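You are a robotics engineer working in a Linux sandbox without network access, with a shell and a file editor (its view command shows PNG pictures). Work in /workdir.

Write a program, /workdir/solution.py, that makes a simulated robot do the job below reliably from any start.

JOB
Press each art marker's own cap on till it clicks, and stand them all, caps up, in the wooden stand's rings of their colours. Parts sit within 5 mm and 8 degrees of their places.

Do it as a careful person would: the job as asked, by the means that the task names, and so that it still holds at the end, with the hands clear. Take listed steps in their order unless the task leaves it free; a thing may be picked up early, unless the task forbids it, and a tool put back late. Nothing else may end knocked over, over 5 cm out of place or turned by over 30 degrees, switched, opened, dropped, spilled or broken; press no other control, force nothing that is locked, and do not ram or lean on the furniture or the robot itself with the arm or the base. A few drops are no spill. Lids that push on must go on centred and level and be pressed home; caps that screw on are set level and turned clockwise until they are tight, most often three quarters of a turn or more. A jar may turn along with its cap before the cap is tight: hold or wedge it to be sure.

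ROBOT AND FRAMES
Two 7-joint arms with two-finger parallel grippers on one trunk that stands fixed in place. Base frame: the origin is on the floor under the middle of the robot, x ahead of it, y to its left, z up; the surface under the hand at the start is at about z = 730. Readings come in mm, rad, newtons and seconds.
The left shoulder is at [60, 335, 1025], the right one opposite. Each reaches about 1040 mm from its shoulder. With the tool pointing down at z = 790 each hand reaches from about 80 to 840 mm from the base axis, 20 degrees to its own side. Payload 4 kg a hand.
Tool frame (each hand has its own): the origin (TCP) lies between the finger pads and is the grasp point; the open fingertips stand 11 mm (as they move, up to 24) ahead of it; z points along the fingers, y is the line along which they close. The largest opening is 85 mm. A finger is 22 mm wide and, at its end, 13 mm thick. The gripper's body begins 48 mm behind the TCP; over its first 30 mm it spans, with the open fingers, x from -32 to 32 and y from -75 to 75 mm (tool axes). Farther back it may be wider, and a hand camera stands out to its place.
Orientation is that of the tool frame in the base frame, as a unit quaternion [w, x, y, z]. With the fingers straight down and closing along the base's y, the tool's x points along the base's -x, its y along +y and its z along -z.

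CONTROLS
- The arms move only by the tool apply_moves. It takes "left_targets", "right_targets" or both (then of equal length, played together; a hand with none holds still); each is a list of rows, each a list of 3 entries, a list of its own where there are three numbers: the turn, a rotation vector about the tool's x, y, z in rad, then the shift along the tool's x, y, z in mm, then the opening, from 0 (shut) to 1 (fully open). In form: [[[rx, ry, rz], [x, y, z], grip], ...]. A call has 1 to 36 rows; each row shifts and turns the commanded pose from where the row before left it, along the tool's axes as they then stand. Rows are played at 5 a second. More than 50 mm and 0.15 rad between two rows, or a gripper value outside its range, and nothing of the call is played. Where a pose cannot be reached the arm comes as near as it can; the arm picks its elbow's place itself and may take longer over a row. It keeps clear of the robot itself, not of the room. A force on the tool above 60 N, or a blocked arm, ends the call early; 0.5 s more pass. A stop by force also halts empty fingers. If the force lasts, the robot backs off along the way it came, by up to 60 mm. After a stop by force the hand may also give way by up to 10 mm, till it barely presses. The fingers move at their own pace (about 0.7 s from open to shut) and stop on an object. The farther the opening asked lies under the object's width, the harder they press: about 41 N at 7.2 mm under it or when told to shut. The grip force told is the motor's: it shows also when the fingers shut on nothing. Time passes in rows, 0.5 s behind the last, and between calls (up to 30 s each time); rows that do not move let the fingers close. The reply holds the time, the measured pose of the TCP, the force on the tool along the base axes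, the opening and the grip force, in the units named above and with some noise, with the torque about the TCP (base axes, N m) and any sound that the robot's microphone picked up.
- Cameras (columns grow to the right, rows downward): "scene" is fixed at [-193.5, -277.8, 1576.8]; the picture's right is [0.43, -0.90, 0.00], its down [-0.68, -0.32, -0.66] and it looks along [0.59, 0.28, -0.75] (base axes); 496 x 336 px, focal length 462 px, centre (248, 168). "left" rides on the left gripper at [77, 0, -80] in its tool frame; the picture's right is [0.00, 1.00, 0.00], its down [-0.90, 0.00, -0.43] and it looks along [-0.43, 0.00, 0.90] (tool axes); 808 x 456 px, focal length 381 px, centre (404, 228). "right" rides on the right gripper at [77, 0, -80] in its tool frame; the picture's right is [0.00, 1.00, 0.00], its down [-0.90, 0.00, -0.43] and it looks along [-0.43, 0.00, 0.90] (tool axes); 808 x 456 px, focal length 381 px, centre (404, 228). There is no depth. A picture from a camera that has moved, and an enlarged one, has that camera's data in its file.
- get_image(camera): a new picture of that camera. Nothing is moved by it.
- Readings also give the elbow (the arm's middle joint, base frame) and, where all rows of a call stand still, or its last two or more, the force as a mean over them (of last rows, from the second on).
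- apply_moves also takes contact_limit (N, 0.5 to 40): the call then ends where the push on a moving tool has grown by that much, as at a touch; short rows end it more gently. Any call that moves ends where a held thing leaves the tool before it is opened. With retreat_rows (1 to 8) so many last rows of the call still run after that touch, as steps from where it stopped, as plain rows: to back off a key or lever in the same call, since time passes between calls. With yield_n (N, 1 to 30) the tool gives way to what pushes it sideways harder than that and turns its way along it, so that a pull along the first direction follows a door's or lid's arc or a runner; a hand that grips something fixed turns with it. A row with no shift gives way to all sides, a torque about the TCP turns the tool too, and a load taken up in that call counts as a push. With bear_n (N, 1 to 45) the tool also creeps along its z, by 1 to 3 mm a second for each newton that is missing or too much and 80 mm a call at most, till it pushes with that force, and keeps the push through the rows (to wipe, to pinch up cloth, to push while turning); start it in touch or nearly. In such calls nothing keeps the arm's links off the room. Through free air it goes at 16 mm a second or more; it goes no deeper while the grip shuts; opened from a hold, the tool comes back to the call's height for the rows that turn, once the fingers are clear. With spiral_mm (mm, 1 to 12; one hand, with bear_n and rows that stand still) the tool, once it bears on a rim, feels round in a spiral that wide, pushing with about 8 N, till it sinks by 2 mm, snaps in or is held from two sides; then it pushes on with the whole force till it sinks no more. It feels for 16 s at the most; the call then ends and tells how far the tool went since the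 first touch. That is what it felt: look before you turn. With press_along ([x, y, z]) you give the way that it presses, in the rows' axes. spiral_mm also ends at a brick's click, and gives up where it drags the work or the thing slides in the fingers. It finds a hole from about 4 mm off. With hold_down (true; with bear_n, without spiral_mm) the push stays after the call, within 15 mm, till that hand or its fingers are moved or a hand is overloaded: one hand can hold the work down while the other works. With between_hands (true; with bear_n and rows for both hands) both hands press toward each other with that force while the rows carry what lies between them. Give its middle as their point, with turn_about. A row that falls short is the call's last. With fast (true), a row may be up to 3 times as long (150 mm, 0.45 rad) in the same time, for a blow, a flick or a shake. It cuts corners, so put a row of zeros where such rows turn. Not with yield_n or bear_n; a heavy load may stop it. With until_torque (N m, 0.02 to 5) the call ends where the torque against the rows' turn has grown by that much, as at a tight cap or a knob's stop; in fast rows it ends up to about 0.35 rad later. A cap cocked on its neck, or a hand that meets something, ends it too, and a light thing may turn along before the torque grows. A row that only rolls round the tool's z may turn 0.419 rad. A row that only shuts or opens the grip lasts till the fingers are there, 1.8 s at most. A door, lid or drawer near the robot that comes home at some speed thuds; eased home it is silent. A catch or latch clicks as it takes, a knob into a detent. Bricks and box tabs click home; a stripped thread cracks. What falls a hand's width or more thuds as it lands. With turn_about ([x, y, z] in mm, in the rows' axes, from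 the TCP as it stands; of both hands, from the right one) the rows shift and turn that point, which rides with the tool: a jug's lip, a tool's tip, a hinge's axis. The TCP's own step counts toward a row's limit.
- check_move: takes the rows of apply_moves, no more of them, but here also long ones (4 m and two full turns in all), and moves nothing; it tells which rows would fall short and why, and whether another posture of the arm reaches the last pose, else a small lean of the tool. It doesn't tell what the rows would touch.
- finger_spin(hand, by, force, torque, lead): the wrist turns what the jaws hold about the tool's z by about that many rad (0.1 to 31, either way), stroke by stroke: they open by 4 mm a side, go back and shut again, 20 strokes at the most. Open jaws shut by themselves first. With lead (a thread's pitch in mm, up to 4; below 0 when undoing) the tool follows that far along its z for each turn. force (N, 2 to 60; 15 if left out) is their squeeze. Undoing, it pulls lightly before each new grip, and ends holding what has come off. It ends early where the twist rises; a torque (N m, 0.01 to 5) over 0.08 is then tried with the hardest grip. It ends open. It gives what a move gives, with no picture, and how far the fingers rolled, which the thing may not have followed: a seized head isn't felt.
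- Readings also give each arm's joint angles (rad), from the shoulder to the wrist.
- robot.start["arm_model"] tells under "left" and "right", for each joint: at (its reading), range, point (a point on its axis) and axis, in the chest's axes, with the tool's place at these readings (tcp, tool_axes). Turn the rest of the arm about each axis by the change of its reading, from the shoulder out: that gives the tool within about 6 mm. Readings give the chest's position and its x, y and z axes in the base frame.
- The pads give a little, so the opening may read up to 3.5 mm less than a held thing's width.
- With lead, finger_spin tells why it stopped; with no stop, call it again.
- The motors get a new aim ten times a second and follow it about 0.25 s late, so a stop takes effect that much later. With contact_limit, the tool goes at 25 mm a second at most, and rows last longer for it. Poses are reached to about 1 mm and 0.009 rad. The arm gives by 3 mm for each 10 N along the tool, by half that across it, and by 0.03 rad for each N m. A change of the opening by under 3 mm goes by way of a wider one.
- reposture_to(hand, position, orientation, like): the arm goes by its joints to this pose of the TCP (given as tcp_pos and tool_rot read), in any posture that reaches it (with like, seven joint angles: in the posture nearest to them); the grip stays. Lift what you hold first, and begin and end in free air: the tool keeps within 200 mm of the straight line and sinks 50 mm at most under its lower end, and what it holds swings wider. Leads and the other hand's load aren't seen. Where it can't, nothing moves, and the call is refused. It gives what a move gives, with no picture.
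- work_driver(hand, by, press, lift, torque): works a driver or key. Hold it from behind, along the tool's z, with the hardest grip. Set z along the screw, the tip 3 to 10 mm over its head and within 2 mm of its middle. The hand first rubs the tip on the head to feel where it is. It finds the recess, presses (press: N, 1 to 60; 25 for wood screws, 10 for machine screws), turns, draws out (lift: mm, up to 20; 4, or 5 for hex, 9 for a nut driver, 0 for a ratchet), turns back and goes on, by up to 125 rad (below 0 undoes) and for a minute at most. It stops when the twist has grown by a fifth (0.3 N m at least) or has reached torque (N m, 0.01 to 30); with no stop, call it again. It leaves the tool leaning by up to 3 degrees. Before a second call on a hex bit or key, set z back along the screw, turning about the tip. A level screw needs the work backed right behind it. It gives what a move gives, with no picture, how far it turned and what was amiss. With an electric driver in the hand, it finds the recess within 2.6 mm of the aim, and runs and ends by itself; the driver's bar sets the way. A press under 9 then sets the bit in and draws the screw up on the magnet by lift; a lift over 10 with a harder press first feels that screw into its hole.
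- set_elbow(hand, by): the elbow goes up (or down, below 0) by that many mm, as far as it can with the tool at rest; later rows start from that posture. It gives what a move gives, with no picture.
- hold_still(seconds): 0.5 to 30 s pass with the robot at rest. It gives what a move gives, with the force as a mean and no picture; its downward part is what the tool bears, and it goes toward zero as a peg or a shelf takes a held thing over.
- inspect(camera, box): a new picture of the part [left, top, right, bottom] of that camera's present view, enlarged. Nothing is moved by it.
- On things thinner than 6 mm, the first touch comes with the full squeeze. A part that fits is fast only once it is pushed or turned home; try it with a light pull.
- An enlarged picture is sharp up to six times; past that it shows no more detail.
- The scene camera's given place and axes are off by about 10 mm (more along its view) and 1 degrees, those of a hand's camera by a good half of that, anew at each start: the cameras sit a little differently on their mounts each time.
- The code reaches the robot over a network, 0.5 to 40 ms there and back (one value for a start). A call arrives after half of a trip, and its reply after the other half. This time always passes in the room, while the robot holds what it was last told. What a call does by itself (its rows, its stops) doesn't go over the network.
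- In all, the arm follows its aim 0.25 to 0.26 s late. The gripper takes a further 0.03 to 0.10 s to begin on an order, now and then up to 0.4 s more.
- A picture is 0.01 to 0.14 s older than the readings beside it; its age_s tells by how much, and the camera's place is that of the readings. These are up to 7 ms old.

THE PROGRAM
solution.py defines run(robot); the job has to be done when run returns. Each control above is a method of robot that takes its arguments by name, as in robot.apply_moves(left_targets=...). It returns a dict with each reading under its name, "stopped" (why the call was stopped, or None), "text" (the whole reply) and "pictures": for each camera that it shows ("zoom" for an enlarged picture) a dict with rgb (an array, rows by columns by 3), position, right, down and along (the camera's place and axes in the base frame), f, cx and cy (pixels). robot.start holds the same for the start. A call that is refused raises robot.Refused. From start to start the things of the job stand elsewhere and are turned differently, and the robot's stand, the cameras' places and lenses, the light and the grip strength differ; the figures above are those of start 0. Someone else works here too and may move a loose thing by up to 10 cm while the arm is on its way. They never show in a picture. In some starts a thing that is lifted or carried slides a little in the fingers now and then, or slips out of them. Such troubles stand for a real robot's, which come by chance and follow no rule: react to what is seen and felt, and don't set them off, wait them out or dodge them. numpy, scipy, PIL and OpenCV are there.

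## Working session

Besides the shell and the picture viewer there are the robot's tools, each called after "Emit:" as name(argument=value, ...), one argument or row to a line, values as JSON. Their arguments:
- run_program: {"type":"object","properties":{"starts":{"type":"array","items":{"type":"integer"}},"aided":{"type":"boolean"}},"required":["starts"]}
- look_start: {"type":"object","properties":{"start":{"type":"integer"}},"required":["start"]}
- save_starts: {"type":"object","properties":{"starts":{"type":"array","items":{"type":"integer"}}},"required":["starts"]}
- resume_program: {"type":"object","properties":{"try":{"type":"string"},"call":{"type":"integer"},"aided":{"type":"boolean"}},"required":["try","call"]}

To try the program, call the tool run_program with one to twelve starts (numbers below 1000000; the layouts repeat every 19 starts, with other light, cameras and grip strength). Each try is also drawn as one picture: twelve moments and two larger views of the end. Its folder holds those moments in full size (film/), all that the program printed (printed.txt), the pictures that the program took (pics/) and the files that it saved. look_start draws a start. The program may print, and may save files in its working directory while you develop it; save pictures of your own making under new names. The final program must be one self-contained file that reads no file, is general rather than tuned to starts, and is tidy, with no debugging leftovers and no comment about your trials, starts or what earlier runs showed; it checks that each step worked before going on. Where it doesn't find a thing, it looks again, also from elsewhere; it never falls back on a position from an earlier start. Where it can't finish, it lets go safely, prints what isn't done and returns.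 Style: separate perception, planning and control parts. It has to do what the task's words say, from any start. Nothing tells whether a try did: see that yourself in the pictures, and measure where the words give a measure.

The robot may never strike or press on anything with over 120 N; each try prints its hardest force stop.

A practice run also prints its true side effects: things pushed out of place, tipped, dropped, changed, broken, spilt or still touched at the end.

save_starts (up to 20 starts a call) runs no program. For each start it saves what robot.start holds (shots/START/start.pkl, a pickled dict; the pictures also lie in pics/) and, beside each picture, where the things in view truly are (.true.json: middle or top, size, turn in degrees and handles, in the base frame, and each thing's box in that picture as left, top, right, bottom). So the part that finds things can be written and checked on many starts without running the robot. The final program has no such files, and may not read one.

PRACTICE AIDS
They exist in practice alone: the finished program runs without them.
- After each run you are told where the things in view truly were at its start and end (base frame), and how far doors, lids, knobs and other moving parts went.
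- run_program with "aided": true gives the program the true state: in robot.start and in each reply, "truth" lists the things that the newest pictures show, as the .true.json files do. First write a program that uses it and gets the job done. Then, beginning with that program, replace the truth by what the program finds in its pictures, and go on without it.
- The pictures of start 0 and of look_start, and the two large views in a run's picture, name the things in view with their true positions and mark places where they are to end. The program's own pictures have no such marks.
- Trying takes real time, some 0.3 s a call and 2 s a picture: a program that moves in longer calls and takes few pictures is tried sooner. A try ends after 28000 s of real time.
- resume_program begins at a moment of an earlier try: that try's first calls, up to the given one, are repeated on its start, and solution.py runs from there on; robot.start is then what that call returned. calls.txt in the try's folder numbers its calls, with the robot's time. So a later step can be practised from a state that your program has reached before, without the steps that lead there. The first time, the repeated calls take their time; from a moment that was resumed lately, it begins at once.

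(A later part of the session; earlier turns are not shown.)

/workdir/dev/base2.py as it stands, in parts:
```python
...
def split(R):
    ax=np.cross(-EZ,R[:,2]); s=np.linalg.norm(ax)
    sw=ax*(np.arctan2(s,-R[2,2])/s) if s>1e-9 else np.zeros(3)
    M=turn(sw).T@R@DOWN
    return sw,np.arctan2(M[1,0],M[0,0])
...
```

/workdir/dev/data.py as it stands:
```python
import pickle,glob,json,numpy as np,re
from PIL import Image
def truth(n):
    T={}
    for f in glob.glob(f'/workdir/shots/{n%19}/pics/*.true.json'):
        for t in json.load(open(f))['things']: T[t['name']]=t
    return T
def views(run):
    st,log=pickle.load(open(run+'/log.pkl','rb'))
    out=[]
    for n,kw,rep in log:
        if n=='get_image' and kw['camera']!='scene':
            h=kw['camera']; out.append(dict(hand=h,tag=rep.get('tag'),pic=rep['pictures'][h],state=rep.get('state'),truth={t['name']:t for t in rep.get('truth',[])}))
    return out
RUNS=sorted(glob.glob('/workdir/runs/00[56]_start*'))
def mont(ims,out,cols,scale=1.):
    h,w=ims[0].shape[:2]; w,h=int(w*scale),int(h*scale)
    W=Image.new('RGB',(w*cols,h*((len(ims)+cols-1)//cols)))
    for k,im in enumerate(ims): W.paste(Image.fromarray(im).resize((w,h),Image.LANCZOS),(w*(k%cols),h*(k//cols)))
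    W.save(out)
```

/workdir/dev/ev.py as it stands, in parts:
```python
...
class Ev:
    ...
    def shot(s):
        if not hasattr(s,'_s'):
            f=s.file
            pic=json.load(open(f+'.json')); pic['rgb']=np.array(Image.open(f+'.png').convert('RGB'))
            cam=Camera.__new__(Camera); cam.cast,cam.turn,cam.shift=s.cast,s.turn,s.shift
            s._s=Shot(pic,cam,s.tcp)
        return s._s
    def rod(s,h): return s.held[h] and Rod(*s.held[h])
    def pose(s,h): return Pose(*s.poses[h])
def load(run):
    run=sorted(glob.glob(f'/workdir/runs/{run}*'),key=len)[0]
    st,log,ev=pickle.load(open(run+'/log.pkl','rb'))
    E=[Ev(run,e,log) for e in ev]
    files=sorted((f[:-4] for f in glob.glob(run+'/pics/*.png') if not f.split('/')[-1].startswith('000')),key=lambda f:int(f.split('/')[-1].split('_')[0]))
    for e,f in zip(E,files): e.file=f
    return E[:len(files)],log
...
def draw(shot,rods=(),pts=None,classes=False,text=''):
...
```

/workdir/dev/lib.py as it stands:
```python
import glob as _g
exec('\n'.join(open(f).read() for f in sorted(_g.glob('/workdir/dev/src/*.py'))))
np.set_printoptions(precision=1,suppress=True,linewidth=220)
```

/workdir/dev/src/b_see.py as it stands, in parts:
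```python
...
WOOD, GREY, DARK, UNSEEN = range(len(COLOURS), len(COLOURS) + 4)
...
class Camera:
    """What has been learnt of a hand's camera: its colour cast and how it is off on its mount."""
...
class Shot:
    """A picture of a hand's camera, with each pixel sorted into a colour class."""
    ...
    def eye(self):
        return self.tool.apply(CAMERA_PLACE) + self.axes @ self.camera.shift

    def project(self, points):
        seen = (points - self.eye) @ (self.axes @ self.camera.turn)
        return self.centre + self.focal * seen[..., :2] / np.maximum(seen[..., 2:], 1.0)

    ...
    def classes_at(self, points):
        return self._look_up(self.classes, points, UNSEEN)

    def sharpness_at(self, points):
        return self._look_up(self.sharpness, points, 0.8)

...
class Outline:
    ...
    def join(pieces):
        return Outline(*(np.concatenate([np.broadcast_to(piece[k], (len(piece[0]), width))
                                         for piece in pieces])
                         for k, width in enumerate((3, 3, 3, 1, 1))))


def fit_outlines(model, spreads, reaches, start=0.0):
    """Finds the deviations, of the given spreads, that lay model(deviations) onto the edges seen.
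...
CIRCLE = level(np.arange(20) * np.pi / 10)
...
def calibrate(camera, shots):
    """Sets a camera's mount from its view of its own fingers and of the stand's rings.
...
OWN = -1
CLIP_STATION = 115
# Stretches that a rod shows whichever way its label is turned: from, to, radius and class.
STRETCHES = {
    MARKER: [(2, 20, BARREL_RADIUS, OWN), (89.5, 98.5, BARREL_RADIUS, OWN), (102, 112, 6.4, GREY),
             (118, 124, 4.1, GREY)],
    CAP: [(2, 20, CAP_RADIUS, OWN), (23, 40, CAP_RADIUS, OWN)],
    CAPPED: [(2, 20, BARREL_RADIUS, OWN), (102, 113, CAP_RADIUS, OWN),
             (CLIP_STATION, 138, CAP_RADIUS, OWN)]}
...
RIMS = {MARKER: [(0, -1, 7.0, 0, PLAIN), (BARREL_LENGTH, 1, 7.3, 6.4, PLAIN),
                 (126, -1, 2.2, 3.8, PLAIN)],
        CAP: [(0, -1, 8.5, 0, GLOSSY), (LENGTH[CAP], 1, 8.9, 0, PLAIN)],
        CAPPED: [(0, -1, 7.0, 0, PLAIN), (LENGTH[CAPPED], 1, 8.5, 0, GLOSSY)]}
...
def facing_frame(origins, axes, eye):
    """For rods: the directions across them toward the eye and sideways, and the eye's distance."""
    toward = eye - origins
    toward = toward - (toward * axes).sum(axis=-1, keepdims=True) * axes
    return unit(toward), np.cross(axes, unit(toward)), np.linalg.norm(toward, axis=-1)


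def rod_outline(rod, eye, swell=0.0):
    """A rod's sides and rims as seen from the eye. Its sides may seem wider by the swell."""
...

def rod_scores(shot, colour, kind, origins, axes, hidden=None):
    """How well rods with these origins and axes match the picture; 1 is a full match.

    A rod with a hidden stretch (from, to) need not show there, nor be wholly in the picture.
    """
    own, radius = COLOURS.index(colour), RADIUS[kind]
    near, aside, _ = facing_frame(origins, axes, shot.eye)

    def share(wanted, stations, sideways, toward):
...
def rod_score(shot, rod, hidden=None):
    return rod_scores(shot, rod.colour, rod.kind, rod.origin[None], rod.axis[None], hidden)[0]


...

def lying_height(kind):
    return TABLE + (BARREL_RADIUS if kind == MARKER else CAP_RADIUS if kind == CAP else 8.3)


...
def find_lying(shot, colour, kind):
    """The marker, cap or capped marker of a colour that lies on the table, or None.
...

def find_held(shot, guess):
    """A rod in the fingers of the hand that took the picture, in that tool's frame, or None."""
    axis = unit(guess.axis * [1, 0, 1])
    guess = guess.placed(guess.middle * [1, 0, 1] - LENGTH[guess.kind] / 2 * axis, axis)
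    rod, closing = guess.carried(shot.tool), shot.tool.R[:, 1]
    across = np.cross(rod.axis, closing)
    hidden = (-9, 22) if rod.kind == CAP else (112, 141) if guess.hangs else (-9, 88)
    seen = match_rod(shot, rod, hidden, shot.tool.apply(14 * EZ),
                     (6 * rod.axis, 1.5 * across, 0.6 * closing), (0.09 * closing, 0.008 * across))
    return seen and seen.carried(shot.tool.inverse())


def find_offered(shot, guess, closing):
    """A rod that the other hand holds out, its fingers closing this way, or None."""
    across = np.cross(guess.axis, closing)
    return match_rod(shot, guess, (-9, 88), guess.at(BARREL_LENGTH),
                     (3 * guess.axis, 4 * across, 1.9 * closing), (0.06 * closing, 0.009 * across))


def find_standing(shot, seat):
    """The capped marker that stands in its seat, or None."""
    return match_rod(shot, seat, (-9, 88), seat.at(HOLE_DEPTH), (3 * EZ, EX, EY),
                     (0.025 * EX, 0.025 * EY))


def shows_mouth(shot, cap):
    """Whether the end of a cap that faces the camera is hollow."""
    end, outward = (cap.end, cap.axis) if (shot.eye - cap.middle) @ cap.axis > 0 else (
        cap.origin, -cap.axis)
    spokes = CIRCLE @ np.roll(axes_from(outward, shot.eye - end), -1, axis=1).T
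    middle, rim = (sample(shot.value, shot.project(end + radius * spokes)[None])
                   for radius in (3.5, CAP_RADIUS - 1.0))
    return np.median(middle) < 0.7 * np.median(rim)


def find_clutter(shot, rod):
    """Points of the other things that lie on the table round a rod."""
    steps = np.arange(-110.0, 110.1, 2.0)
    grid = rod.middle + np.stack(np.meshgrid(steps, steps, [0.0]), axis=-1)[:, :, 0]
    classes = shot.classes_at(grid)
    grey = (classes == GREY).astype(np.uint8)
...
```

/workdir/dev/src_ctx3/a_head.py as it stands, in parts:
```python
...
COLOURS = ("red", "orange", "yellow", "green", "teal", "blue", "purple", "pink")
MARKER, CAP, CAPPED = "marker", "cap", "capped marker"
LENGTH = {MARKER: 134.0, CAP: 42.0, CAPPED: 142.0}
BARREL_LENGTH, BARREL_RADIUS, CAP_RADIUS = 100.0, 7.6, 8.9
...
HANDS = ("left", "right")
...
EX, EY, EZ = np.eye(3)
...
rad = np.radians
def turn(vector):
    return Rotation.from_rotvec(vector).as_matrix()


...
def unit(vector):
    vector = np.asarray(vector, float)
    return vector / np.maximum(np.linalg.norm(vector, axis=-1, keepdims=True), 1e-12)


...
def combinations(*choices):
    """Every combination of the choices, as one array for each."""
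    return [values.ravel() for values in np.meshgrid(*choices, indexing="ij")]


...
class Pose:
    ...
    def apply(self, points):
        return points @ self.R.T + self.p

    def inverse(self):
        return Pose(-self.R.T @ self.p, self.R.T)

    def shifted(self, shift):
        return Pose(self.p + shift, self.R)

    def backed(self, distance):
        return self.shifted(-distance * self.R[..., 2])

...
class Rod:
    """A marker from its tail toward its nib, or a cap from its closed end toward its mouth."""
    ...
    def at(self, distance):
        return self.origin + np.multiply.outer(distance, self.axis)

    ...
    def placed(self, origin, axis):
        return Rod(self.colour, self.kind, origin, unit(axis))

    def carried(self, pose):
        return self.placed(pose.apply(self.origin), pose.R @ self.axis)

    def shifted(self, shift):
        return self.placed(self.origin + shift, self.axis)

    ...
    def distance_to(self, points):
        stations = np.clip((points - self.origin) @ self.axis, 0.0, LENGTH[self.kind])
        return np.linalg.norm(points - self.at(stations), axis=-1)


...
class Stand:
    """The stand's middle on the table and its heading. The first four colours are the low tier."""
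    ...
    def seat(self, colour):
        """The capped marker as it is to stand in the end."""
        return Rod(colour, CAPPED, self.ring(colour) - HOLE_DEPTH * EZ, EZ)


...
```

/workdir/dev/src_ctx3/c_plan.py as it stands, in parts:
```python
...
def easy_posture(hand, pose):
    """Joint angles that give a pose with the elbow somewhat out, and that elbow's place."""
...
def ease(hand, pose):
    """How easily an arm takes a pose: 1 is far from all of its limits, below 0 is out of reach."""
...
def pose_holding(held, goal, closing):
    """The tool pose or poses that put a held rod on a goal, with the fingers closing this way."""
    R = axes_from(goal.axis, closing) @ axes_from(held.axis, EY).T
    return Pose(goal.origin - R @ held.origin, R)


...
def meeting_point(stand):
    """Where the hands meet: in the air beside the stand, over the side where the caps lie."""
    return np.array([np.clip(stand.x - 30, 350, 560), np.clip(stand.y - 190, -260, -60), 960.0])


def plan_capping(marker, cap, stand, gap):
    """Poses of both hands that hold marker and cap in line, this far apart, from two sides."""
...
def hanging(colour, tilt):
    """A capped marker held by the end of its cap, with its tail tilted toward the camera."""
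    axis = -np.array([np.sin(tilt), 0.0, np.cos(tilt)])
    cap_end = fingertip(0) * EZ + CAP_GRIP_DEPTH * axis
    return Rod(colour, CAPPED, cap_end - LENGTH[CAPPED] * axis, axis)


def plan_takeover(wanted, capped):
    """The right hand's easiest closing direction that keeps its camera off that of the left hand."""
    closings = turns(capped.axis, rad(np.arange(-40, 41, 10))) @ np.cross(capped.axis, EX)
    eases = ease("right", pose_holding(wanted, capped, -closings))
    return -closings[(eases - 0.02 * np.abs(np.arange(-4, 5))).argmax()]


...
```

```bash
cd /workdir/dev; cat > t17.py <<'E'
"""find_standing on all recorded pictures taken for it: standing and not standing"""
from ev import *
import sys
pos=[];neg=[];ims=[]
for run in sys.argv[1:]:
  E,log=load(run); put=[]
  for e in E:
    put+= [c for c in e.standing if c not in put]
    if not(e.where[-1] in('inspect','stand_up') and not e.rod('right') and put): continue
    s=Stand(*e.stand); o=''
    for c in (put if e.where[-1]=='inspect' else put[-1:]):
        r=find_standing(e.shot,s.seat(c)); sc=r and rod_score(e.shot,r,(-9,88)) or 0
        o+=' %s %.2f'%(c[:2],sc)+(r and '(%.0f,%.0f,%.0f)'%tuple(r.end-s.seat(c).end) or ''); pos.append(sc)
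        if sc<0.25 and e.where[-1]=='stand_up': ims.append(draw(e.shot,[r],text=str(e.call))[100:,270:540]); ims.append(draw(e.shot,classes=True)[100:,270:540])
    for c in COLOURS:
        if c not in put and (e.where[-1]=='inspect' or len(put) in (1,5)):
            r=find_standing(e.shot,s.seat(c)); neg.append(r and rod_score(e.shot,r,(-9,88)) or 0)
    print(run[4:],e.call,e.where[-1],o); del e._s
print(np.sort(pos)[:20].round(2).tolist(),np.sort(neg)[-8:].round(2).tolist(),len(pos),len(neg))
if ims: mont(ims[:12],'m.png',6,1)
E
python t17.py 010_start1 010_start16 010_start18 010_start19 & python t1.py > t1.out; wait; cat t1.out
```

```text
start1 87 stand_up  re 0.67(0,-0,-1)
start1 147 stand_up  or 0.82(-3,2,3)
start1 211 stand_up  ye 0.81(-2,1,1)
start1 266 stand_up  gr 0.77(-1,1,-0)
start1 328 stand_up  te 0.50(-3,1,2)
start1 405 stand_up  bl 0.63(-2,0,2)
start1 458 stand_up  pu 0.37(-3,-1,0)
start1 511 stand_up  pi 0.31(-2,1,1)
start16 84 stand_up  re 0.48(-1,1,0)
start16 146 stand_up  or 0.77(-1,3,1)
start16 204 stand_up  ye 0.77(0,2,1)
start16 264 stand_up  gr 0.77(-1,1,0)
start16 325 stand_up  te 0.30(-1,0,1)
start16 405 stand_up  bl 0.57(-1,-0,-1)
start16 480 stand_up  pu 0.23(1,1,0)
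start16 542 stand_up  pi 0.67(-1,2,1)
start18 88 stand_up  re 0.24(0,-0,1)
start18 145 stand_up  or 0.68(-0,1,0)
start18 205 stand_up  ye 0.77(-1,0,-0)
start18 264 stand_up  gr 0.77(-0,1,-1)
start18 322 stand_up  te 0.23(1,1,-1)
start19 80 stand_up  ye 0.77(-1,2,0)
start19 142 stand_up  gr 0.63(-0,1,0)
start19 203 stand_up  re 0.39(1,1,1)
start19 260 stand_up  or 0.73(-1,1,1)
start19 318 stand_up  te 0.34(0,1,-0)
start19 373 stand_up  bl 0.48(1,1,0)
start19 437 stand_up  pu 0.26(1,1,0)
start19 517 stand_up  pi 0.54(0,2,1)
[0.23, 0.23, 0.24, 0.26, 0.3, 0.31, 0.34, 0.37, 0.39, 0.48, 0.48, 0.5, 0.54, 0.57, 0.63, 0.63, 0.67, 0.67, 0.68, 0.73] [0.15, 0.16, 0.16, 0.18, 0.19, 0.21, 0.23, 0.23] 29 40
0 left True 2.1s [ 0.1 -0.  -0.2] [-0.1  0.1 -1.2] stand:[-0.1  0.1 -0.2][-0.2 -0.2 -0.2][-0.6  0.2 -0.2][ 0.1 -0.3 -0.1][ 0.4 -0.1 -0.2][ 0.4  0.3 -0.2][ 0.   0.3 -0.1][ 0.3  0.4 -0.1]
       -0,-0,0 0,-0,0 -0,-1,0 -0,-0,-0 0,-0,-1 0,0,-0 -- 1,-0,-0 2.6s
       -- 0,0,0 -- -0,0,-0 0,-0,-1 -- 0,0,-0 -- 1.5s
0 right True 2.1s [-0.2  0.  -0.2] [-0.2 -0.4  1.1] stand:[ 0.2  0.2 -0.1][ 0.2  0.  -0.1][-0.2  0.1 -0.1][ 0.1  0.3 -0.1][-0.3  0.3 -0.1][ 0.2  0.2 -0.1][ 0.1  0.3 -0.1][ 0.1  0.2 -0.1]
       1,-0,0 1,0,-0 1,-0,0 0,-0,-1 1,-0,-0 0,-1,0 1,-0,0 ? 2.7s
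       0,-0,0 -0,0,0 -0,0,0 -0,0,-0 -0,0,-0 -0,-0,0 0,-0,0 ? 1.9s
6 left True 2.8s [0. 0. 0.] [-0.  0. -0.] stand:[-0.2 -0.6  0. ][-0.4 -0.3 -0. ][-0.3 -0.4 -0. ][-0.1 -0.6 -0. ][-0.3 -0.4  0. ][ 0.  -0.4 -0.1][-0.  -0.4 -0.1][-0.  -0.3  0. ]
       -- -- -- -0,0,-0 -0,-0,0 -0,-0,-0 -- -0,1,-0 1.8s
       -- 0,-0,0 0,0,0 -1,-0,-0 -1,-0,0 -- -1,0,0 -- 1.7s
6 right True 1.8s [0.1 0.  0. ] [0.  0.1 0.2] stand:[-0.2 -0.3 -0. ][-0.5 -0.5 -0. ][-0.4 -0.6 -0. ][-0.2 -0.3 -0.1][-0.4 -0.5 -0.1][-0.4 -0.2 -0. ][-0.1 -0.5  0. ][-0.3 -0.4 -0.2]
       -1,-0,0 -0,-0,-1 0,-1,-0 -0,-0,-1 1,-0,0 0,0,-0 0,0,-0 ? 1.3s
       -1,-0,0 -0,-0,0 -0,-1,1 -1,-0,-0 1,-0,1 -0,0,0 0,1,-0 ? 1.2s
10 left True 2.6s [ 0.   0.  -0.1] [-0.1 -0.  -0.3] stand:[ 0.4 -0.8  0. ][ 0.  -0.3  0.1][-0.2 -0.2  0.1][-0.1 -0.5  0.1][ 0.1 -0.4  0.1][ 0.1 -0.5  0.1][ 0.2 -0.6  0.1][-0.1 -0.7  0.2]
       1,-1,-0 1,-0,0 1,-1,-1 1,0,0 1,-0,-0 1,0,-0 0,-0,0 1,-0,0 2.9s
       0,-1,-1 -0,0,0 -0,-1,-0 -0,0,0 -0,-0,-0 -0,0,-0 -1,-0,0 -0,-1,-0 1.9s
10 right True 2.2s [-0.1  0.  -0.3] [-0.3 -0.3  1. ] stand:[-0.  -0.4  0.3][-0.3 -0.5  0.3][-0.8 -0.6  0.2][ 0.  -0.   0.2][-0.   0.   0.2][ 0.4 -0.4  0.3][ 0.2 -0.8  0.2][ 0.1 -0.7  0.2]
       0,-0,0 1,-1,-0 1,-0,-0 1,-1,-0 1,-1,-0 1,-0,0 1,-0,-0 ? 2.7s
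       1,-1,1 1,-1,-0 0,-0,-1 7,-8,20 1,-1,0 1,-0,-0 1,-0,0 ? 1.9s
13 left True 1.7s [-0.2  0.   0.1] [ 0.  -0.2  1. ] stand:[-0.  -0.7  0.3][-0.4 -0.3  0.3][-0.7 -0.2  0.3][-0.4 -0.4  0.4][-0.7 -0.6  0.3][-0.5 -0.4  0.3][-0.2 -0.6  0.4][-0.4 -0.7  0.5]
       0,-0,-0 1,-0,0 1,-0,-0 1,-1,0 0,-0,0 1,-0,0 1,0,1 -- 2.4s
       -0,-1,-0 0,-1,0 -- 0,-1,0 -1,-1,0 -- 0,-0,0 -- 1.4s
13 right True 2.0s [0.1 0.1 0.1] [-0.2  0.2 -0.5] stand:[-1.1 -0.2  0.4][-1.   0.1  0.4][-1.  -0.2  0.4][-0.2  0.   0.4][-0.2  0.1  0.4][-0.1 -0.8  0.4][-0.6 -1.1  0.4][ 0.  -1.4  0.3]
       -1,-0,0 -0,0,0 0,0,-1 -0,-1,-0 0,-0,-1 0,-1,-0 -0,0,0 ? 2.0s
       1,-1,0 0,-1,0 1,-0,-1 1,-1,0 1,-1,-1 1,-1,-1 1,-0,-0 ? 1.3s
17 left True 2.1s [-0.1 -0.1  0.2] [ 0.4 -0.4  0.7] stand:[ 0.   0.5 -0.2][-0.   0.3 -0.2][-0.2  0.2 -0.1][ 0.3 -0.1 -0.1][ 0.1 -0.  -0.1][ 0.7  0.3 -0.1][ 0.3  0.6 -0.1][ 0.3  0.6 -0.1]
       0,0,-0 -- 1,-0,-0 -0,1,0 -- 0,-0,-0 0,0,0 0,-0,0 2.8s
       -- 0,1,-0 -- -0,1,0 0,-0,-0 -- -0,0,0 -- 1.4s
17 right True 1.7s [ 0.2 -0.   0.2] [ 0.1  0.2 -1.2] stand:[0.1 0.2 0. ][-0.1  0.4  0. ][-0.3  0.3  0.1][0.3 0.5 0. ][0.3 0.6 0.1][0.5 0.3 0. ][0.2 0.  0.1][ 0.3  0.1 -0. ]
       1,0,0 1,-0,-0 1,-0,-0 0,0,0 1,-0,0 1,0,-0 0,-0,-0 ? 2.8s
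       1,0,1 0,0,-0 1,-0,-0 -0,0,0 1,-0,-0 1,0,0 0,0,0 ? 1.1s
3 left True 1.7s [-0.1 -0.1  0.2] [ 0.2 -0.2  0.4] stand:[ 0.4 -0.6 -0.2][ 0.3 -0.5 -0.1][ 0.1 -0.3 -0.1][ 0.5 -0.5 -0.1][ 0.5 -0.5 -0.1][ 0.5 -0.2 -0.1][ 0.3 -0.3 -0.1][ 0.5 -0.5 -0.1]
       1,-0,-0 -0,-0,0 0,-1,-1 -- -0,0,-0 -0,-0,-1 0,-0,-0 1,-0,0 2.4s
       -- -0,-0,0 -- 0,0,-0 -0,-0,-0 -- -0,-0,-0 -- 1.7s
3 right True 1.8s [ 0.2 -0.1  0.2] [ 0.3  0.6 -1.9] stand:[ 0.3 -0.5  0. ][ 0.4 -0.4 -0.1][ 0.  -0.4 -0. ][ 0.4 -0.3 -0.1][ 0.5 -0.2 -0. ][ 0.4 -0.4 -0. ][ 0.4 -0.5 -0. ][ 0.5 -0.5 -0.2]
       1,0,0 2,-0,0 1,-0,-1 0,-1,-1 2,-0,0 -0,0,-0 1,-1,-1 ? 3.4s
       1,0,1 1,0,0 0,-0,-0 0,-1,-1 1,0,0 -0,1,-0 1,-0,-0 ? 1.7s
4 left True 2.0s [ 0.1  0.1 -0.2] [-0.3  0.1 -0.5] stand:[-0.1  1.2 -0.4][-0.1  0.9 -0.3][-0.6  0.6 -0.4][-0.1  0.5 -0.3][-0.3  0.6 -0.3][ 0.2  0.9 -0.3][ 0.1  1.1 -0.3][ 0.4  1.5 -0.2]
       1,1,-0 1,0,0 1,1,-0 1,1,0 1,1,-0 1,1,-0 1,1,0 1,1,0 3.1s
       -- 0,0,0 -- -0,0,0 0,0,0 -- 0,1,0 -- 1.4s
4 right True 2.6s [-0.3  0.1 -0.3] [-0.4 -0.7  1.6] stand:[ 0.1  1.4 -0.2][-0.1  0.7 -0.2][-0.5  0.7 -0.2][ 0.1  0.9 -0.2][-0.3  1.1 -0.2][-0.   0.9 -0.1][ 0.   1.  -0.2][-0.7  1.6 -0.2]
       2,0,0 2,1,-0 2,0,0 1,1,-0 2,1,0 1,0,0 1,1,-0 ? 2.2s
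       1,0,1 0,1,-0 1,0,-0 0,1,0 -41,-133,85 1,0,0 0,1,0 ? 1.2s
```

```bash
cd /workdir/dev; cat > t18.py <<'E'
from data import *
import sys
src=open('src/a_head.py').read()+open('src/b_see.py').read(); exec(src)
ims=[]
PAL=np.array([[255,0,0],[255,140,0],[255,255,0],[0,200,0],[0,200,200],[0,0,255],[140,0,255],[255,130,200],[150,110,70],[220,220,220],[0,0,0]],np.uint8)
for n,c in ((10,'green'),(4,'teal')):
    run=[r for r in RUNS if r.endswith('start%d'%n)][0]
    vs=[v for v in views(run) if v['hand']=='right' and v['tag']!='narrow']
    cam=Camera(vs[0]['pic']); S=[Shot(v['pic'],cam,v['state']['right_tcp_pos']) for v in vs]
    calibrate(cam,[S[0],S[1],S[-1]]); s=S[-1]; r=find_lying(s,c,CAP); print(rod_score(s,r))
    for im in (s.rgb.astype(np.uint8),PAL[s.classes]):
        im=im.copy()
        for p in s.project(rod_outline(r,s.eye).points): cv2.circle(im,tuple(int(v) for v in np.rint(p)),1,(255,0,255),-1)
        ims.append(im)
mont(ims,'m.png',2,0.9)
E
python t18.py
```

```text
0.47793209876543213
0.5386378600823045
```

View /workdir/dev/m.png

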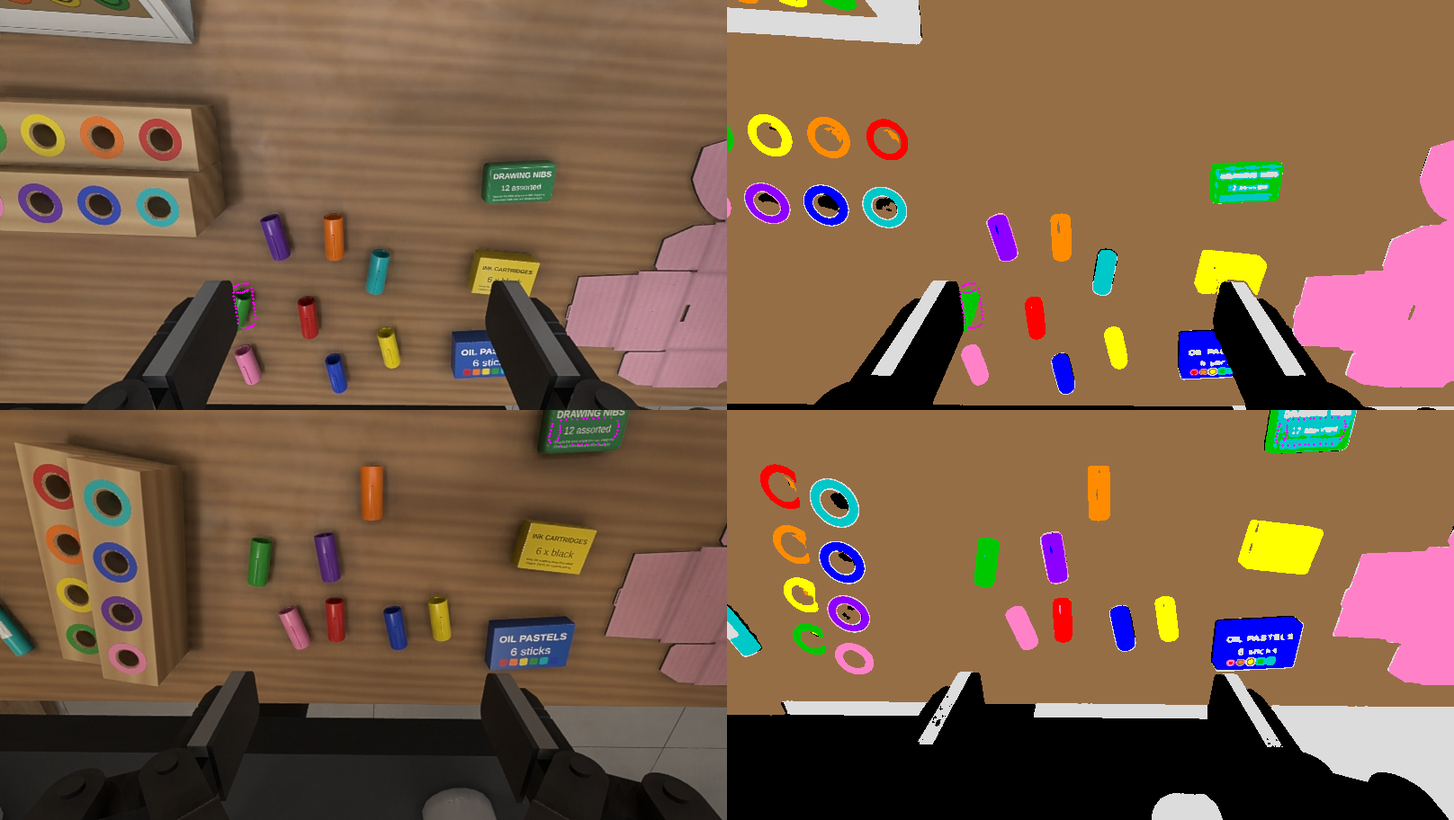

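```bash
cd /workdir/dev; python - <<'E'
p='src/b_see.py'; s=open(p).read()
def rep(a,b):
    global s
    assert s.count(a)==1,(s.count(a),a)
    s=s.replace(a,b)
a=s.index('def rod_scores('); b=s.index('def lying_height(')
s=s[:a]+'''def hidden_stretch(held):
    """The stretch (from, to) of a held rod that its hand's camera may not see."""
    return (-9, 22) if held.kind == CAP else (112, 141) if held.hangs else BARREL


def rod_scores(shot, colour, kind, origins, axes, hidden=None):
    """How well rods with these origins and axes match the picture; 1 is a full match.

    A rod with a hidden stretch is in the air, and need not show there, nor be wholly in the
    picture. Any other lies on the table, with little but the table round it.
    """
    near, aside, _ = facing_frame(origins, axes, shot.eye)
    own, grey = np.eye(UNSEEN + 1)[[COLOURS.index(colour), GREY]]
    around = (1 - own) * np.where(np.arange(UNSEEN + 1) < WOOD, 1.0 if hidden else 0.65, 1.0)

    def share(worths, stations, sideways, toward):
        """The mean worth of the classes at some probes, laid out in each rod's frame."""
        stations, sideways = combinations(stations, sideways)
        points = ((origins + np.reshape(toward, (-1, 1)) * near)[:, None]
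                  + stations[:, None] * axes[:, None] + sideways[:, None] * aside[:, None])
        worths = np.append(worths[:UNSEEN], 0.8 if hidden else 0.0)
        excused = 0.7 * ((hidden[0] < stations) & (stations < hidden[1])) if hidden else 0.0
        return np.maximum(worths[shot.classes_at(points)], excused).mean(axis=1)

    score = np.ones(len(origins))
    for first, last, girth, fill in STRETCHES[kind]:
        stations = np.linspace(first + 1, last - 1, 3)
        inside = share(own if fill == OWN else grey, stations, np.array([-0.7, 0, 0.7]) * girth,
                       0.7 * girth)
        score *= 0.15 + 0.85 * inside
        if fill == OWN:
            for side in (-1, 1):
                score *= 0.6 + 0.4 * share(around, stations, [side * (girth + 2.5)], 0.0)
    for station, direction, girth, next_radius, _ in RIMS[kind]:
        if next_radius:
            continue
        centres = origins + station * axes
        faces = direction * ((shot.eye - centres) * axes).sum(axis=1) > 0
        score *= 0.4 + 0.6 * share(around, [station + 3 * direction], (-2, 2),
                                   np.where(faces, -girth - 1, girth + 1))
        if hidden and not hidden[0] < station < hidden[1]:
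            circles = centres[:, None] + girth * (CIRCLE[:, :1] * near[:, None]
                                                  + CIRCLE[:, 1:2] * aside[:, None])
            sharpness = shot.sharpness_at(circles)
            near_arc, far_arc = (sharpness[:, np.arange(-3, 4) + k].mean(axis=1) for k in (0, 10))
            score *= np.where(faces, (0.6 + 0.4 * near_arc) * (0.2 + 0.8 * far_arc ** 2),
                              0.2 + 0.8 * near_arc ** 2)
    if kind == MARKER:
        score *= 0.6 + 0.4 * share(own, (128, 130), (0,), 1.0)
    if kind != CAP:
        score *= 0.4 + 0.6 * share(own + grey, np.arange(26, 87, 12), (-2.5, 2.5), BARREL_RADIUS)
    return score


def rod_score(shot, rod, hidden=None):
    return rod_scores(shot, rod.colour, rod.kind, rod.origin[None], rod.axis[None], hidden)[0]


def match_rod(shot, guess, hidden, pivot, shifts, tilts):
    """A partly hidden rod near a guess, and how well it matches.

    Shifts (three) and tilts (two, about the pivot) are vectors as long as their likely errors.
    """
    shifts, tilts = np.array(shifts), np.array(tilts)

    def moved(changes):
        R = turn(changes[..., 3:] @ tilts)
        return pivot + R @ (guess.origin - pivot) + changes[..., :3] @ shifts, R @ guess.axis

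    def model(change):
        return [(shot, rod_outline(guess.placed(*moved(change[:5])), shot.eye, change[5]))]

    scatter, best = np.random.default_rng(0), np.zeros((1, 5))
    for spread in (1.3, 0.4, 0.15):
        tried = scatter.choice(best, 4000) + scatter.normal(0, spread, (4000, 5))
        tried = np.concatenate([best, tried])
        scores = rod_scores(shot, guess.colour, guess.kind, *moved(tried), hidden)
        best = tried[np.argsort(-scores * np.exp(-0.12 * (tried ** 2).sum(axis=1)))[:40]]
    scale = shot.focal / guess.distance_to(shot.eye)
    change = fit_outlines(model, [1] * 5 + [0.5], (max(2 * scale, 4), max(scale, 3), 3),
                          np.append(best[0], 0))
    rod = guess.placed(*moved(change[:5]))
    return rod, rod_score(shot, rod, hidden)


'''+s[b:]
rep("CLIP_STATION = 115\n","CLIP_STATION = 115\nBARREL = (-9, 88)\n")
a=s.index('def find_held('); b=s.index('def shows_mouth(')
s=s[:a]+'''def find_held(shot, guess):
    """A rod in the fingers of the hand that took the picture, in that tool's frame, or None.

    Where it doesn't show clearly at about its place, it may have slid or swung far.
    """
    axis = unit(guess.axis * [1, 0, 1])
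    guess = guess.placed(guess.middle * [1, 0, 1] - LENGTH[guess.kind] / 2 * axis, axis)
    rod, closing = guess.carried(shot.tool), shot.tool.R[:, 1]
    across = np.cross(rod.axis, closing)
    best, best_score = None, 0.12
    for play in (1.0, 2.5):
        seen, score = match_rod(shot, rod, hidden_stretch(guess), shot.tool.apply(14 * EZ),
                                (6 * play * rod.axis, 1.5 * play * across, 0.6 * closing),
                                (0.09 * play * closing, 0.008 * across))
        if score > best_score:
            best, best_score = seen.carried(shot.tool.inverse()), 1.4 * score
        if score > 0.5:
            break
    return best


def find_offered(shot, guess, closing):
    """A rod that the other hand holds out, its fingers closing this way, or None."""
    across = np.cross(guess.axis, closing)
    seen, score = match_rod(shot, guess, BARREL, guess.at(BARREL_LENGTH),
                            (3 * guess.axis, 4 * across, 1.9 * closing),
                            (0.06 * closing, 0.009 * across))
    return seen if score > 0.12 else None


def shows_standing(shot, seat):
    """Whether a picture shows the top and the side of the cap of a marker that is in its seat."""
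    near, aside, _ = facing_frame(seat.origin, seat.axis, shot.eye)
    spokes = (CIRCLE[:, :1] * near + CIRCLE[:, 1:2] * aside)
    top = seat.end + 0.6 * CAP_RADIUS * spokes[::2]
    side = (seat.at(np.arange(104.0, 140.0, 7.0))[:, None] + CAP_RADIUS * spokes[[-2, 0, 2]])
    behind = seat.end + (CAP_RADIUS + 3.5) * spokes[5:16]
    leans = np.column_stack(combinations(np.arange(-5, 6), np.arange(-5, 6), [0]))[:, None]
    top, side, behind = ((shot.classes_at(probes.reshape(-1, 3) + leans)
                          == COLOURS.index(seat.colour)).mean(axis=1)
                         for probes in (top, side, behind))
    return (top * (0.3 + 0.7 * side) * (1 - behind)).max()


'''+s[b:]
open(p,'w').write(s)
E
cat > t17.py <<'E'
"""standing check on all recorded pictures taken for it: standing and not standing"""
from ev import *
import sys
pos=[];neg=[];ims=[]
for run in sys.argv[1:]:
  E,log=load(run); put=[]
  for e in E:
    put+= [c for c in e.standing if c not in put]
    if not e.stand: continue
    own=e.where[-1] in('inspect','stand_up') and not e.rod('right') and put
    s=Stand(*e.stand); o=''
    if own:
      for c in (put if e.where[-1]=='inspect' else put[-1:]):
        sc=shows_standing(e.shot,s.seat(c)); o+=' %s %.2f'%(c[:2],sc); pos.append(sc)
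    elif 'search' in e.where or 'inspect' in e.where: o=' '.join('%.2f'%shows_standing(e.shot,s.seat(c)) for c in put)
    for c in COLOURS:
        if c not in put and not any(e.held[h] and e.held[h][0]==c for h in HANDS): neg.append((shows_standing(e.shot,s.seat(c)),run,e.call,c))
    if o: print(run[4:],e.call,e.where[-1],o)
    e.__dict__.pop('_s',None)
print(np.sort(pos)[:20].round(2).tolist(),sorted(neg)[-5:],len(pos),len(neg))
E
python t17.py 010_start1 010_start16 010_start18 010_start19 > t17.out & python t1.py > t1b.out; wait; grep -v stand_up t17.out | cut -c1-600 | tail -32; diff <(sed 's/[0-9.]*s\b//' t1.out) <(sed 's/[0-9.]*s\b//' t1b.out)
```

```text
start1 896 view 0.00 0.37 1.00 1.00 0.00 0.00 0.00 0.00
start1 899 view 1.00 1.00 1.00 1.00 0.53 1.00 1.00 1.00
start1 904 view 0.00 0.74 1.00 1.00 0.00 1.00 0.92 1.00
start1 907 view 1.00 0.60 0.96 0.96 1.00 0.34 0.27 0.00
start1 910 view 0.00 0.00 0.00 0.18 0.00 0.00 1.00 1.00
start1 913 view 1.00 1.00 0.84 0.52 1.00 1.00 1.00 0.00
start1 916 view 0.00 0.00 0.00 0.00 0.00 0.00 0.00 0.00
start1 919 view 0.00 0.00 0.00 0.00 0.00 0.00 0.00 0.00
start1 922 view 0.00 0.00 0.00 0.00 0.00 0.00 0.00 0.00
start1 925 view 0.00 0.00 0.00 0.00 0.00 0.00 0.00 0.00
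start1 928 view 0.00 0.00 0.00 0.00 0.96 0.96 0.77 1.00
start1 931 view 0.00 0.00 0.00 0.00 0.00 0.00 0.00 0.00
start1 934 view 0.00 0.00 0.00 0.00 0.00 0.00 0.00 0.00
start1 939 view 1.00 0.83 1.00 1.00 1.00 1.00 0.83 1.00
start1 942 view 0.92 0.92 0.96 1.00 0.88 0.96 0.84 1.00
start1 945 view 0.00 0.00 0.00 0.00 0.00 0.00 0.00 0.00
start1 948 view 0.00 0.00 0.00 0.00 0.00 0.00 0.00 0.00
start1 951 view 0.00 0.00 0.00 0.00 0.00 0.00 0.00 0.00
start1 954 view 0.00 0.00 0.00 0.00 0.00 0.00 0.00 0.00
start1 957 view 0.00 0.00 0.00 0.00 0.00 0.00 0.00 0.00
start1 960 view 0.00 0.00 0.00 0.00 0.00 0.00 0.00 0.00
start1 963 view 0.88 0.77 1.00 1.00 1.00 1.00 0.81 1.00
start16 424 view 0.00 0.00 1.00 1.00 0.00 0.00
start16 545 view 0.77 0.70 1.00 1.00 0.96 1.00 0.81 1.00
start16 551 view 0.76 1.00 1.00 1.00 1.00 1.00 0.86 1.00
start18 327 view 0.59 0.71 1.00 1.00 0.46
start19 85 view 1.00
start19 378 view 1.00 1.00 0.92 0.81 0.46 1.00
start19 383 view 0.88 1.00 0.00 0.00 0.00 0.00
start19 520 view 1.00 1.00 0.92 0.84 0.46 0.96 0.81 1.00
start19 527 view 1.00 1.00 0.90 1.00 1.00 0.96 0.96 1.00
[0.59, 0.65, 0.74, 0.8, 0.83, 0.84, 0.84, 0.86, 0.88, 0.92, 0.92, 0.92, 0.92, 0.92, 0.96, 0.96, 1.0, 1.0, 1.0, 1.0] [(np.float64(0.5066666666666666), '010_start16', 388, 'pink'), (np.float64(0.5066666666666666), '010_start19', 368, 'pink'), (np.float64(0.5066666666666666), '010_start19', 373, 'pink'), (np.float64(0.5299999999999999), '010_start19', 366, 'pink'), (np.float64(0.5766666666666665), '010_start16', 378, 'pink')] 29 1366
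11c11
<        -1,-0,0 -0,-0,-1 0,-1,-0 -0,-0,-1 1,-0,0 0,0,-0 0,0,-0 ? 
---
>        -1,-0,0 -0,-0,-1 0,-1,-0 -0,-0,-1 1,-0,0 0,0,-0 0,1,-0 ? 
23c23
<        -1,-0,0 -0,0,0 0,0,-1 -0,-1,-0 0,-0,-1 0,-1,-0 -0,0,0 ? 
---
>        -1,-0,0 -0,0,0 0,0,-1 -0,-1,-0 0,-0,-1 0,-1,-0 -0,0,-0 ? 
35c35
<        1,0,0 2,-0,0 1,-0,-1 0,-1,-1 2,-0,0 -0,0,-0 1,-1,-1 ? 
---
>        1,0,0 2,-0,0 1,-0,-1 0,-1,-1 2,-0,0 -0,0,-0 1,-1,-0 ? 
42c42
<        1,0,1 0,1,-0 1,0,-0 0,1,0 -41,-133,85 1,0,0 0,1,0 ? 
---
>        1,0,1 0,1,-0 1,0,-0 0,1,0 -230,388,-31 1,0,0 0,1,0 ? 
```

```bash
cd /workdir/dev; python - <<'E'
from ev import *
np.set_printoptions(precision=2,suppress=True,linewidth=220)
for run in '009_start13 010_start1 010_start16 010_start18 010_start19'.split():
  E,log=load(run)
  if run.startswith('009'):
    st=pickle.load(open(E[0].run+'/log.pkl','rb'))[0]
    print([j['range'] for j in st['arm_model']['right']['joints']] if 'joints' in st['arm_model']['right'] else st['arm_model']['right'])
  for key in ('try_cap','hand_over'):
    es=[e for e in E if key in e.where and e.hand=='left']
    for h in HANDS:
        q=np.array([e.rep[h+'_joint angles'] for e in es]); el=np.array([e.rep[h+'_elbow'][2] for e in es]); a,eb=easy_posture(h,es[0].pose(h))
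        print(run,key,h[0],'elbow',el.round(),'easy %.0f'%eb[2],'|q|max',np.abs(q).max(0),'easy',a)
E
grep -n "out of reach" /workdir/runs/010*/trace.txt | cut -c1-400
```

```text
{'at': [-0.00489, 0.33894, -0.66776, 1.43676, 0.20926, 1.43745, 2.47907], 'range': [[-3.05433, 3.05433], [-2.19911, 2.19911], [-3.05433, 3.05433], [0.03491, 2.53073], [-3.05433, 3.05433], [-2.04204, 2.04204], [-3.05433, 3.05433]], 'point': [[60.0, -330.0, -128.4], [60.0, -335.4, 0.0], [129.9, -342.1, 198.4], [196.1, -337.4, 398.1], [355.3, -205.3, 371.8], [438.0, -140.5, 357.7], [437.9, -140.4, 190.3]], 'axis': [[0.0, 0.0, 1.0], [0.0049, 1.0, 0.0], [-0.3325, 0.0016, -0.9431], [-0.5801, 0.7881, 0.2059], [-0.7813, -0.6098, 0.1327], [-0.6153, 0.7883, 0.0], [-0.0002, -0.0002, 1.0]], 'slides': [False, False, False, False, False, False, False], 'tcp': [437.9, -140.3, 48.2], 'tool_axes': [[-1.0, -0.0002, -0.0002], [-0.0002, 1.0, 0.0002], [0.0002, 0.0002, -1.0]]}
/workdir/runs/010_start1/trace.txt:19:[64]    !! apply_moves ['right hand out of reach, approached as far as the arm can: row 8 (row 8: joint 6 at its end (1 is at the shoulder); short by 5.0 mm and 0.052 rad)']
/workdir/runs/010_start1/trace.txt:20:[64] MISHAP hand_over a move ended early: out of reach
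/workdir/runs/010_start18/trace.txt:158:[413]    !! apply_moves ['right hand out of reach, approached as far as the arm can: row 17 (row 17: joint 6 at its end (1 is at the shoulder); short by 31.0 mm and 0.122 rad)']
/workdir/runs/010_start18/trace.txt:159:[413] MISHAP lay_down a move ended early: out of reach
/workdir/runs/010_start18/trace.txt:160:[413] MISHAP finish a move ended early: out of reachTraceback (most recent call last):
  File "<stdin>", line 11, in <module>
IndexError: list index out of range
```

```bash
cd /workdir/dev; python - <<'E'
from ev import *
np.set_printoptions(precision=2,suppress=True,linewidth=220)
for run in '009_start13 010_start1 010_start16 010_start18 010_start19'.split():
  E,log=load(run)
  for key in ('try_cap','hand_over'):
    es=[e for e in E if key in e.where and e.hand=='left']
    if not es: print(set(tuple(e.where) for e in E)); continue
    for h in HANDS:
        R=[next(r for n,kw,r in log[e.call-1::-1] if h+'_elbow' in r) for e in es]
        q=np.array([r[h+'_joint angles'] for r in R]); el=np.array([r[h+'_elbow'][2] for r in R]); a,eb=easy_posture(h,es[0].pose(h))
        print(run[4:],key,h[0],el.round(),'easy %.0f'%eb[2],'|q|max',np.abs(q).max(0),'easy',a)
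E
```

```text
{('run', 'run', 'run', 'finish', 'next_step', 'fetch', 'check_hold'), ('run', 'run', 'run', 'survey'), ('run', 'run', 'run', 'finish', 'next_step', 'fetch', 'pick_up', 'approach', 'search', 'view'), ('run', 'run', 'run', 'finish', 'next_step', 'fetch', 'pick_up', 'approach'), ('run', 'run', 'run', 'finish', 'next_step', 'hand_over', 'check_hold'), ('run', 'run', 'run', 'survey', 'learn_camera', 'view'), ('run', 'run', 'run', 'finish', 'next_step', 'press_cap', 'line_up', 'check_hold'), ('run', 'run', 'run', 'finish', 'next_step', 'stand_up', 'check_hold'), ('run', 'run', 'run', 'finish', 'next_step', 'stand_up')}
start13 hand_over l [1206. 1215.] easy 1353 |q|max [0.32 1.14 1.6  1.87 1.06 0.76 0.16] easy [-0.12  0.68 -0.87  1.89 -0.91  0.39  1.87]
start13 hand_over r [1200. 1290.] easy 1405 |q|max [1.04 1.15 2.1  1.49 0.6  1.6  0.92] easy [-1.01  0.45 -1.13  1.51 -0.3   1.47 -0.02]
start1 try_cap l [1294. 1288. 1261. 1306. 1276. 1264. 1269. 1297.] easy 1326 |q|max [0.51 0.99 1.22 1.42 1.75 1.03 0.95] easy [ 0.47  0.77 -0.74  1.38  1.18  0.62  1.01]
start1 try_cap r [1175. 1199. 1234. 1253. 1271. 1225. 1182. 1215.] easy 1284 |q|max [0.95 1.23 1.31 1.42 0.29 1.44 1.17] easy [-0.7   0.91 -0.67  1.39 -0.25  1.42  1.17]
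start1 hand_over l [1115. 1131. 1071. 1161. 1082. 1073. 1108. 1105.] easy 1271 |q|max [0.09 1.48 1.64 1.38 1.07 0.78 0.68] easy [ 0.13  0.95 -0.66  1.4  -1.    0.58  1.93]
start1 hand_over r [1324. 1292. 1330. 1340. 1287. 1325. 1313. 1326.] easy 1322 |q|max [0.76 0.91 1.03 0.89 0.28 2.04 0.73] easy [-0.45  0.79 -0.64  0.64 -0.05  2.03  0.68]
start16 try_cap l [1357. 1328. 1342. 1326. 1323. 1340. 1310. 1353.] easy 1359 |q|max [0.97 0.83 1.2  1.83 1.72 1.54 0.23] easy [ 0.77  0.65 -0.88  1.81  1.61  1.13  0.17]
start16 try_cap r [1269. 1092. 1210.  972. 1223. 1279. 1326. 1036.] easy 1361 |q|max [1.38 1.71 1.91 2.15 0.7  1.47 1.22] easy [-1.02  0.65 -0.91  2.03 -0.21  1.16  1.2 ]
start16 hand_over l [1277. 1210. 1231. 1268. 1170. 1218. 1271. 1270.] easy 1364 |q|max [0.1  1.23 1.63 1.95 1.66 0.83 0.52] easy [ 0.12  0.63 -0.91  1.9  -0.61  0.18  1.38]
start16 hand_over r [1349. 1298. 1343. 1270. 1343. 1415. 1346. 1345.] easy 1412 |q|max [1.41 0.96 1.93 1.6  0.27 1.58 0.55] easy [-1.4   0.4  -1.29  1.63 -0.29  1.58  0.15]
start18 try_cap l [1392. 1363. 1368. 1362. 1384. 1332.] easy 1390 |q|max [1.24 0.76 1.95 2.12 1.79 1.32 0.46] easy [ 0.21  0.52 -1.12  2.12  1.73  0.89  0.18]
start18 try_cap r [1083. 1080. 1107. 1123. 1233. 1065.] easy 1347 |q|max [0.95 1.49 1.78 2.05 0.76 1.04 0.61] easy [-0.72  0.7  -0.85  2.06 -0.53  0.87  1.26]
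start18 hand_over l [1197. 1243. 1159. 1399. 1209. 1072.] easy 1360 |q|max [2.4  1.47 2.6  2.05 1.32 1.07 2.08] easy [-0.29  0.65 -0.91  1.99 -0.97  0.46  2.02]
start18 hand_over r [1306. 1305. 1314. 1335. 1408. 1376.] easy 1409 |q|max [1.   0.86 1.77 1.55 0.31 1.38 0.67] easy [-0.96  0.42 -1.2   1.57 -0.31  1.37 -0.11]
start19 try_cap l [1342. 1306. 1339. 1334. 1342. 1318. 1306. 1360.] easy 1366 |q|max [1.01 0.85 1.2  1.83 1.72 1.56 0.22] easy [ 0.71  0.62 -0.92  1.83  1.58  1.04  0.22]
start19 try_cap r [1239. 1333. 1069. 1254. 1124. 1262. 1009. 1163.] easy 1364 |q|max [1.37 1.62 1.92 2.1  0.67 1.35 0.9 ] easy [-0.92  0.64 -0.92  1.98 -0.11  1.23  1.07]
start19 hand_over l [1222. 1283. 1254. 1219. 1218. 1164. 1274. 1281.] easy 1358 |q|max [0.13 1.25 1.64 1.98 1.69 0.85 0.58] easy [ 0.11  0.66 -0.89  1.97 -1.51  0.19  2.31]
start19 hand_over r [1385. 1350. 1343. 1342. 1323. 1399. 1344. 1363.] easy 1414 |q|max [1.46 0.8  1.76 1.61 0.21 1.58 0.31] easy [-1.47  0.39 -1.33  1.65 -0.29  1.59  0.18]
```

```bash
cd /workdir/dev; sed -n 1,30p data.py; python - <<'E'
from lib import *
from data import truth
np.set_printoptions(precision=2,suppress=True,linewidth=220)
S=[]
for n in range(19):
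    t=truth(n)['marker stand']; S.append(Stand(*t['centre'][:2],rad(t['yaw'])))
print(np.array([[s.x,s.y] for s in S]).T)
held=Rod('red',CAPPED,np.array([-66.,0,17]),EX); cap=Rod('red',CAP,np.array([-21.,0,17]),EX); mk=Rod('red',MARKER,held.origin,EX)
for xmax,ax,back,dz in ((560,0,130,30),(520,0,130,30),(520,0,100,30),(560,-0.2,130,30),(540,-0.15,110,30),(520,-0.1,110,20)):
    import lib
    lib.meeting_point=lambda stand: np.array([np.clip(stand.x - 30, 350, xmax), np.clip(stand.y - 190, -260, -60), 960.0])
    rows=[]
    for s in S:
        axis=unit([ax,-1,1.2]); origin=lib.meeting_point(s)-100*axis+dz*EZ
        offer=pose_holding(held,held.placed(origin,axis),-EX); capped=held.carried(offer); r=[ease('left',offer),ease('left',offer.backed(90))]
        for tilt in (5,19):
            w=hanging('red',rad(tilt)); cl=plan_takeover(w,capped)
            r+=[ease('right',pose_holding(w,capped.shifted(b*axis),cl)) for b in (0,back)]
        P=plan_capping(mk,cap,s,25.); r+=[ease(h,P[h]) for h in HANDS]
        rows.append(r)
    print(xmax,ax,back,np.min(rows,0),np.median(rows,0))
E
```

```text
import pickle,glob,json,numpy as np,re
from PIL import Image
def truth(n):
    T={}
    for f in glob.glob(f'/workdir/shots/{n%19}/pics/*.true.json'):
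        for t in json.load(open(f))['things']: T[t['name']]=t
    return T
def views(run):
    st,log=pickle.load(open(run+'/log.pkl','rb'))
    out=[]
    for n,kw,rep in log:
        if n=='get_image' and kw['camera']!='scene':
            h=kw['camera']; out.append(dict(hand=h,tag=rep.get('tag'),pic=rep['pictures'][h],state=rep.get('state'),truth={t['name']:t for t in rep.get('truth',[])}))
    return out
RUNS=sorted(glob.glob('/workdir/runs/00[56]_start*'))
def mont(ims,out,cols,scale=1.):
    h,w=ims[0].shape[:2]; w,h=int(w*scale),int(h*scale)
    W=Image.new('RGB',(w*cols,h*((len(ims)+cols-1)//cols)))
    for k,im in enumerate(ims): W.paste(Image.fromarray(im).resize((w,h),Image.LANCZOS),(w*(k%cols),h*(k//cols)))
    W.save(out)
[[388. 633. 376. 353. 401. 482. 680. 456. 405. 461. 485. 395. 455. 468. 503. 499. 396. 352. 458.]
 [-24. -52.  -1.   8.  14. -27. -34.   6. -16. -36. -61.  34.  38.  54.  -8. -22. -19. -17. 109.]]
560 0 130 [-0.16  0.37  1.    0.52  1.   -0.36  1.    1.  ] [0.33 0.86 1.   1.   1.   0.49 1.   1.  ]
520 0 130 [-0.16  0.37  1.    0.72  1.   -0.26  1.    1.  ] [0.33 0.86 1.   1.   1.   0.49 1.   1.  ]
520 0 100 [-0.16  0.37  1.    1.    1.    0.07  1.    1.  ] [0.33 0.86 1.   1.   1.   0.8  1.   1.  ]
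560 -0.2 130 [-0.13  0.4   1.    1.    1.    0.09  1.    1.  ] [0.36 0.89 1.   1.   1.   0.87 1.   1.  ]
540 -0.15 110 [-0.14  0.39  1.    1.    1.    0.25  1.    1.  ] [0.35 0.89 1.   1.   1.   0.98 1.   1.  ]
520 -0.1 110 [-0.2   0.29  1.    1.    1.    0.29  1.    1.  ] [0.26 0.79 1.   1.   1.   0.98 1.   1.  ]
```

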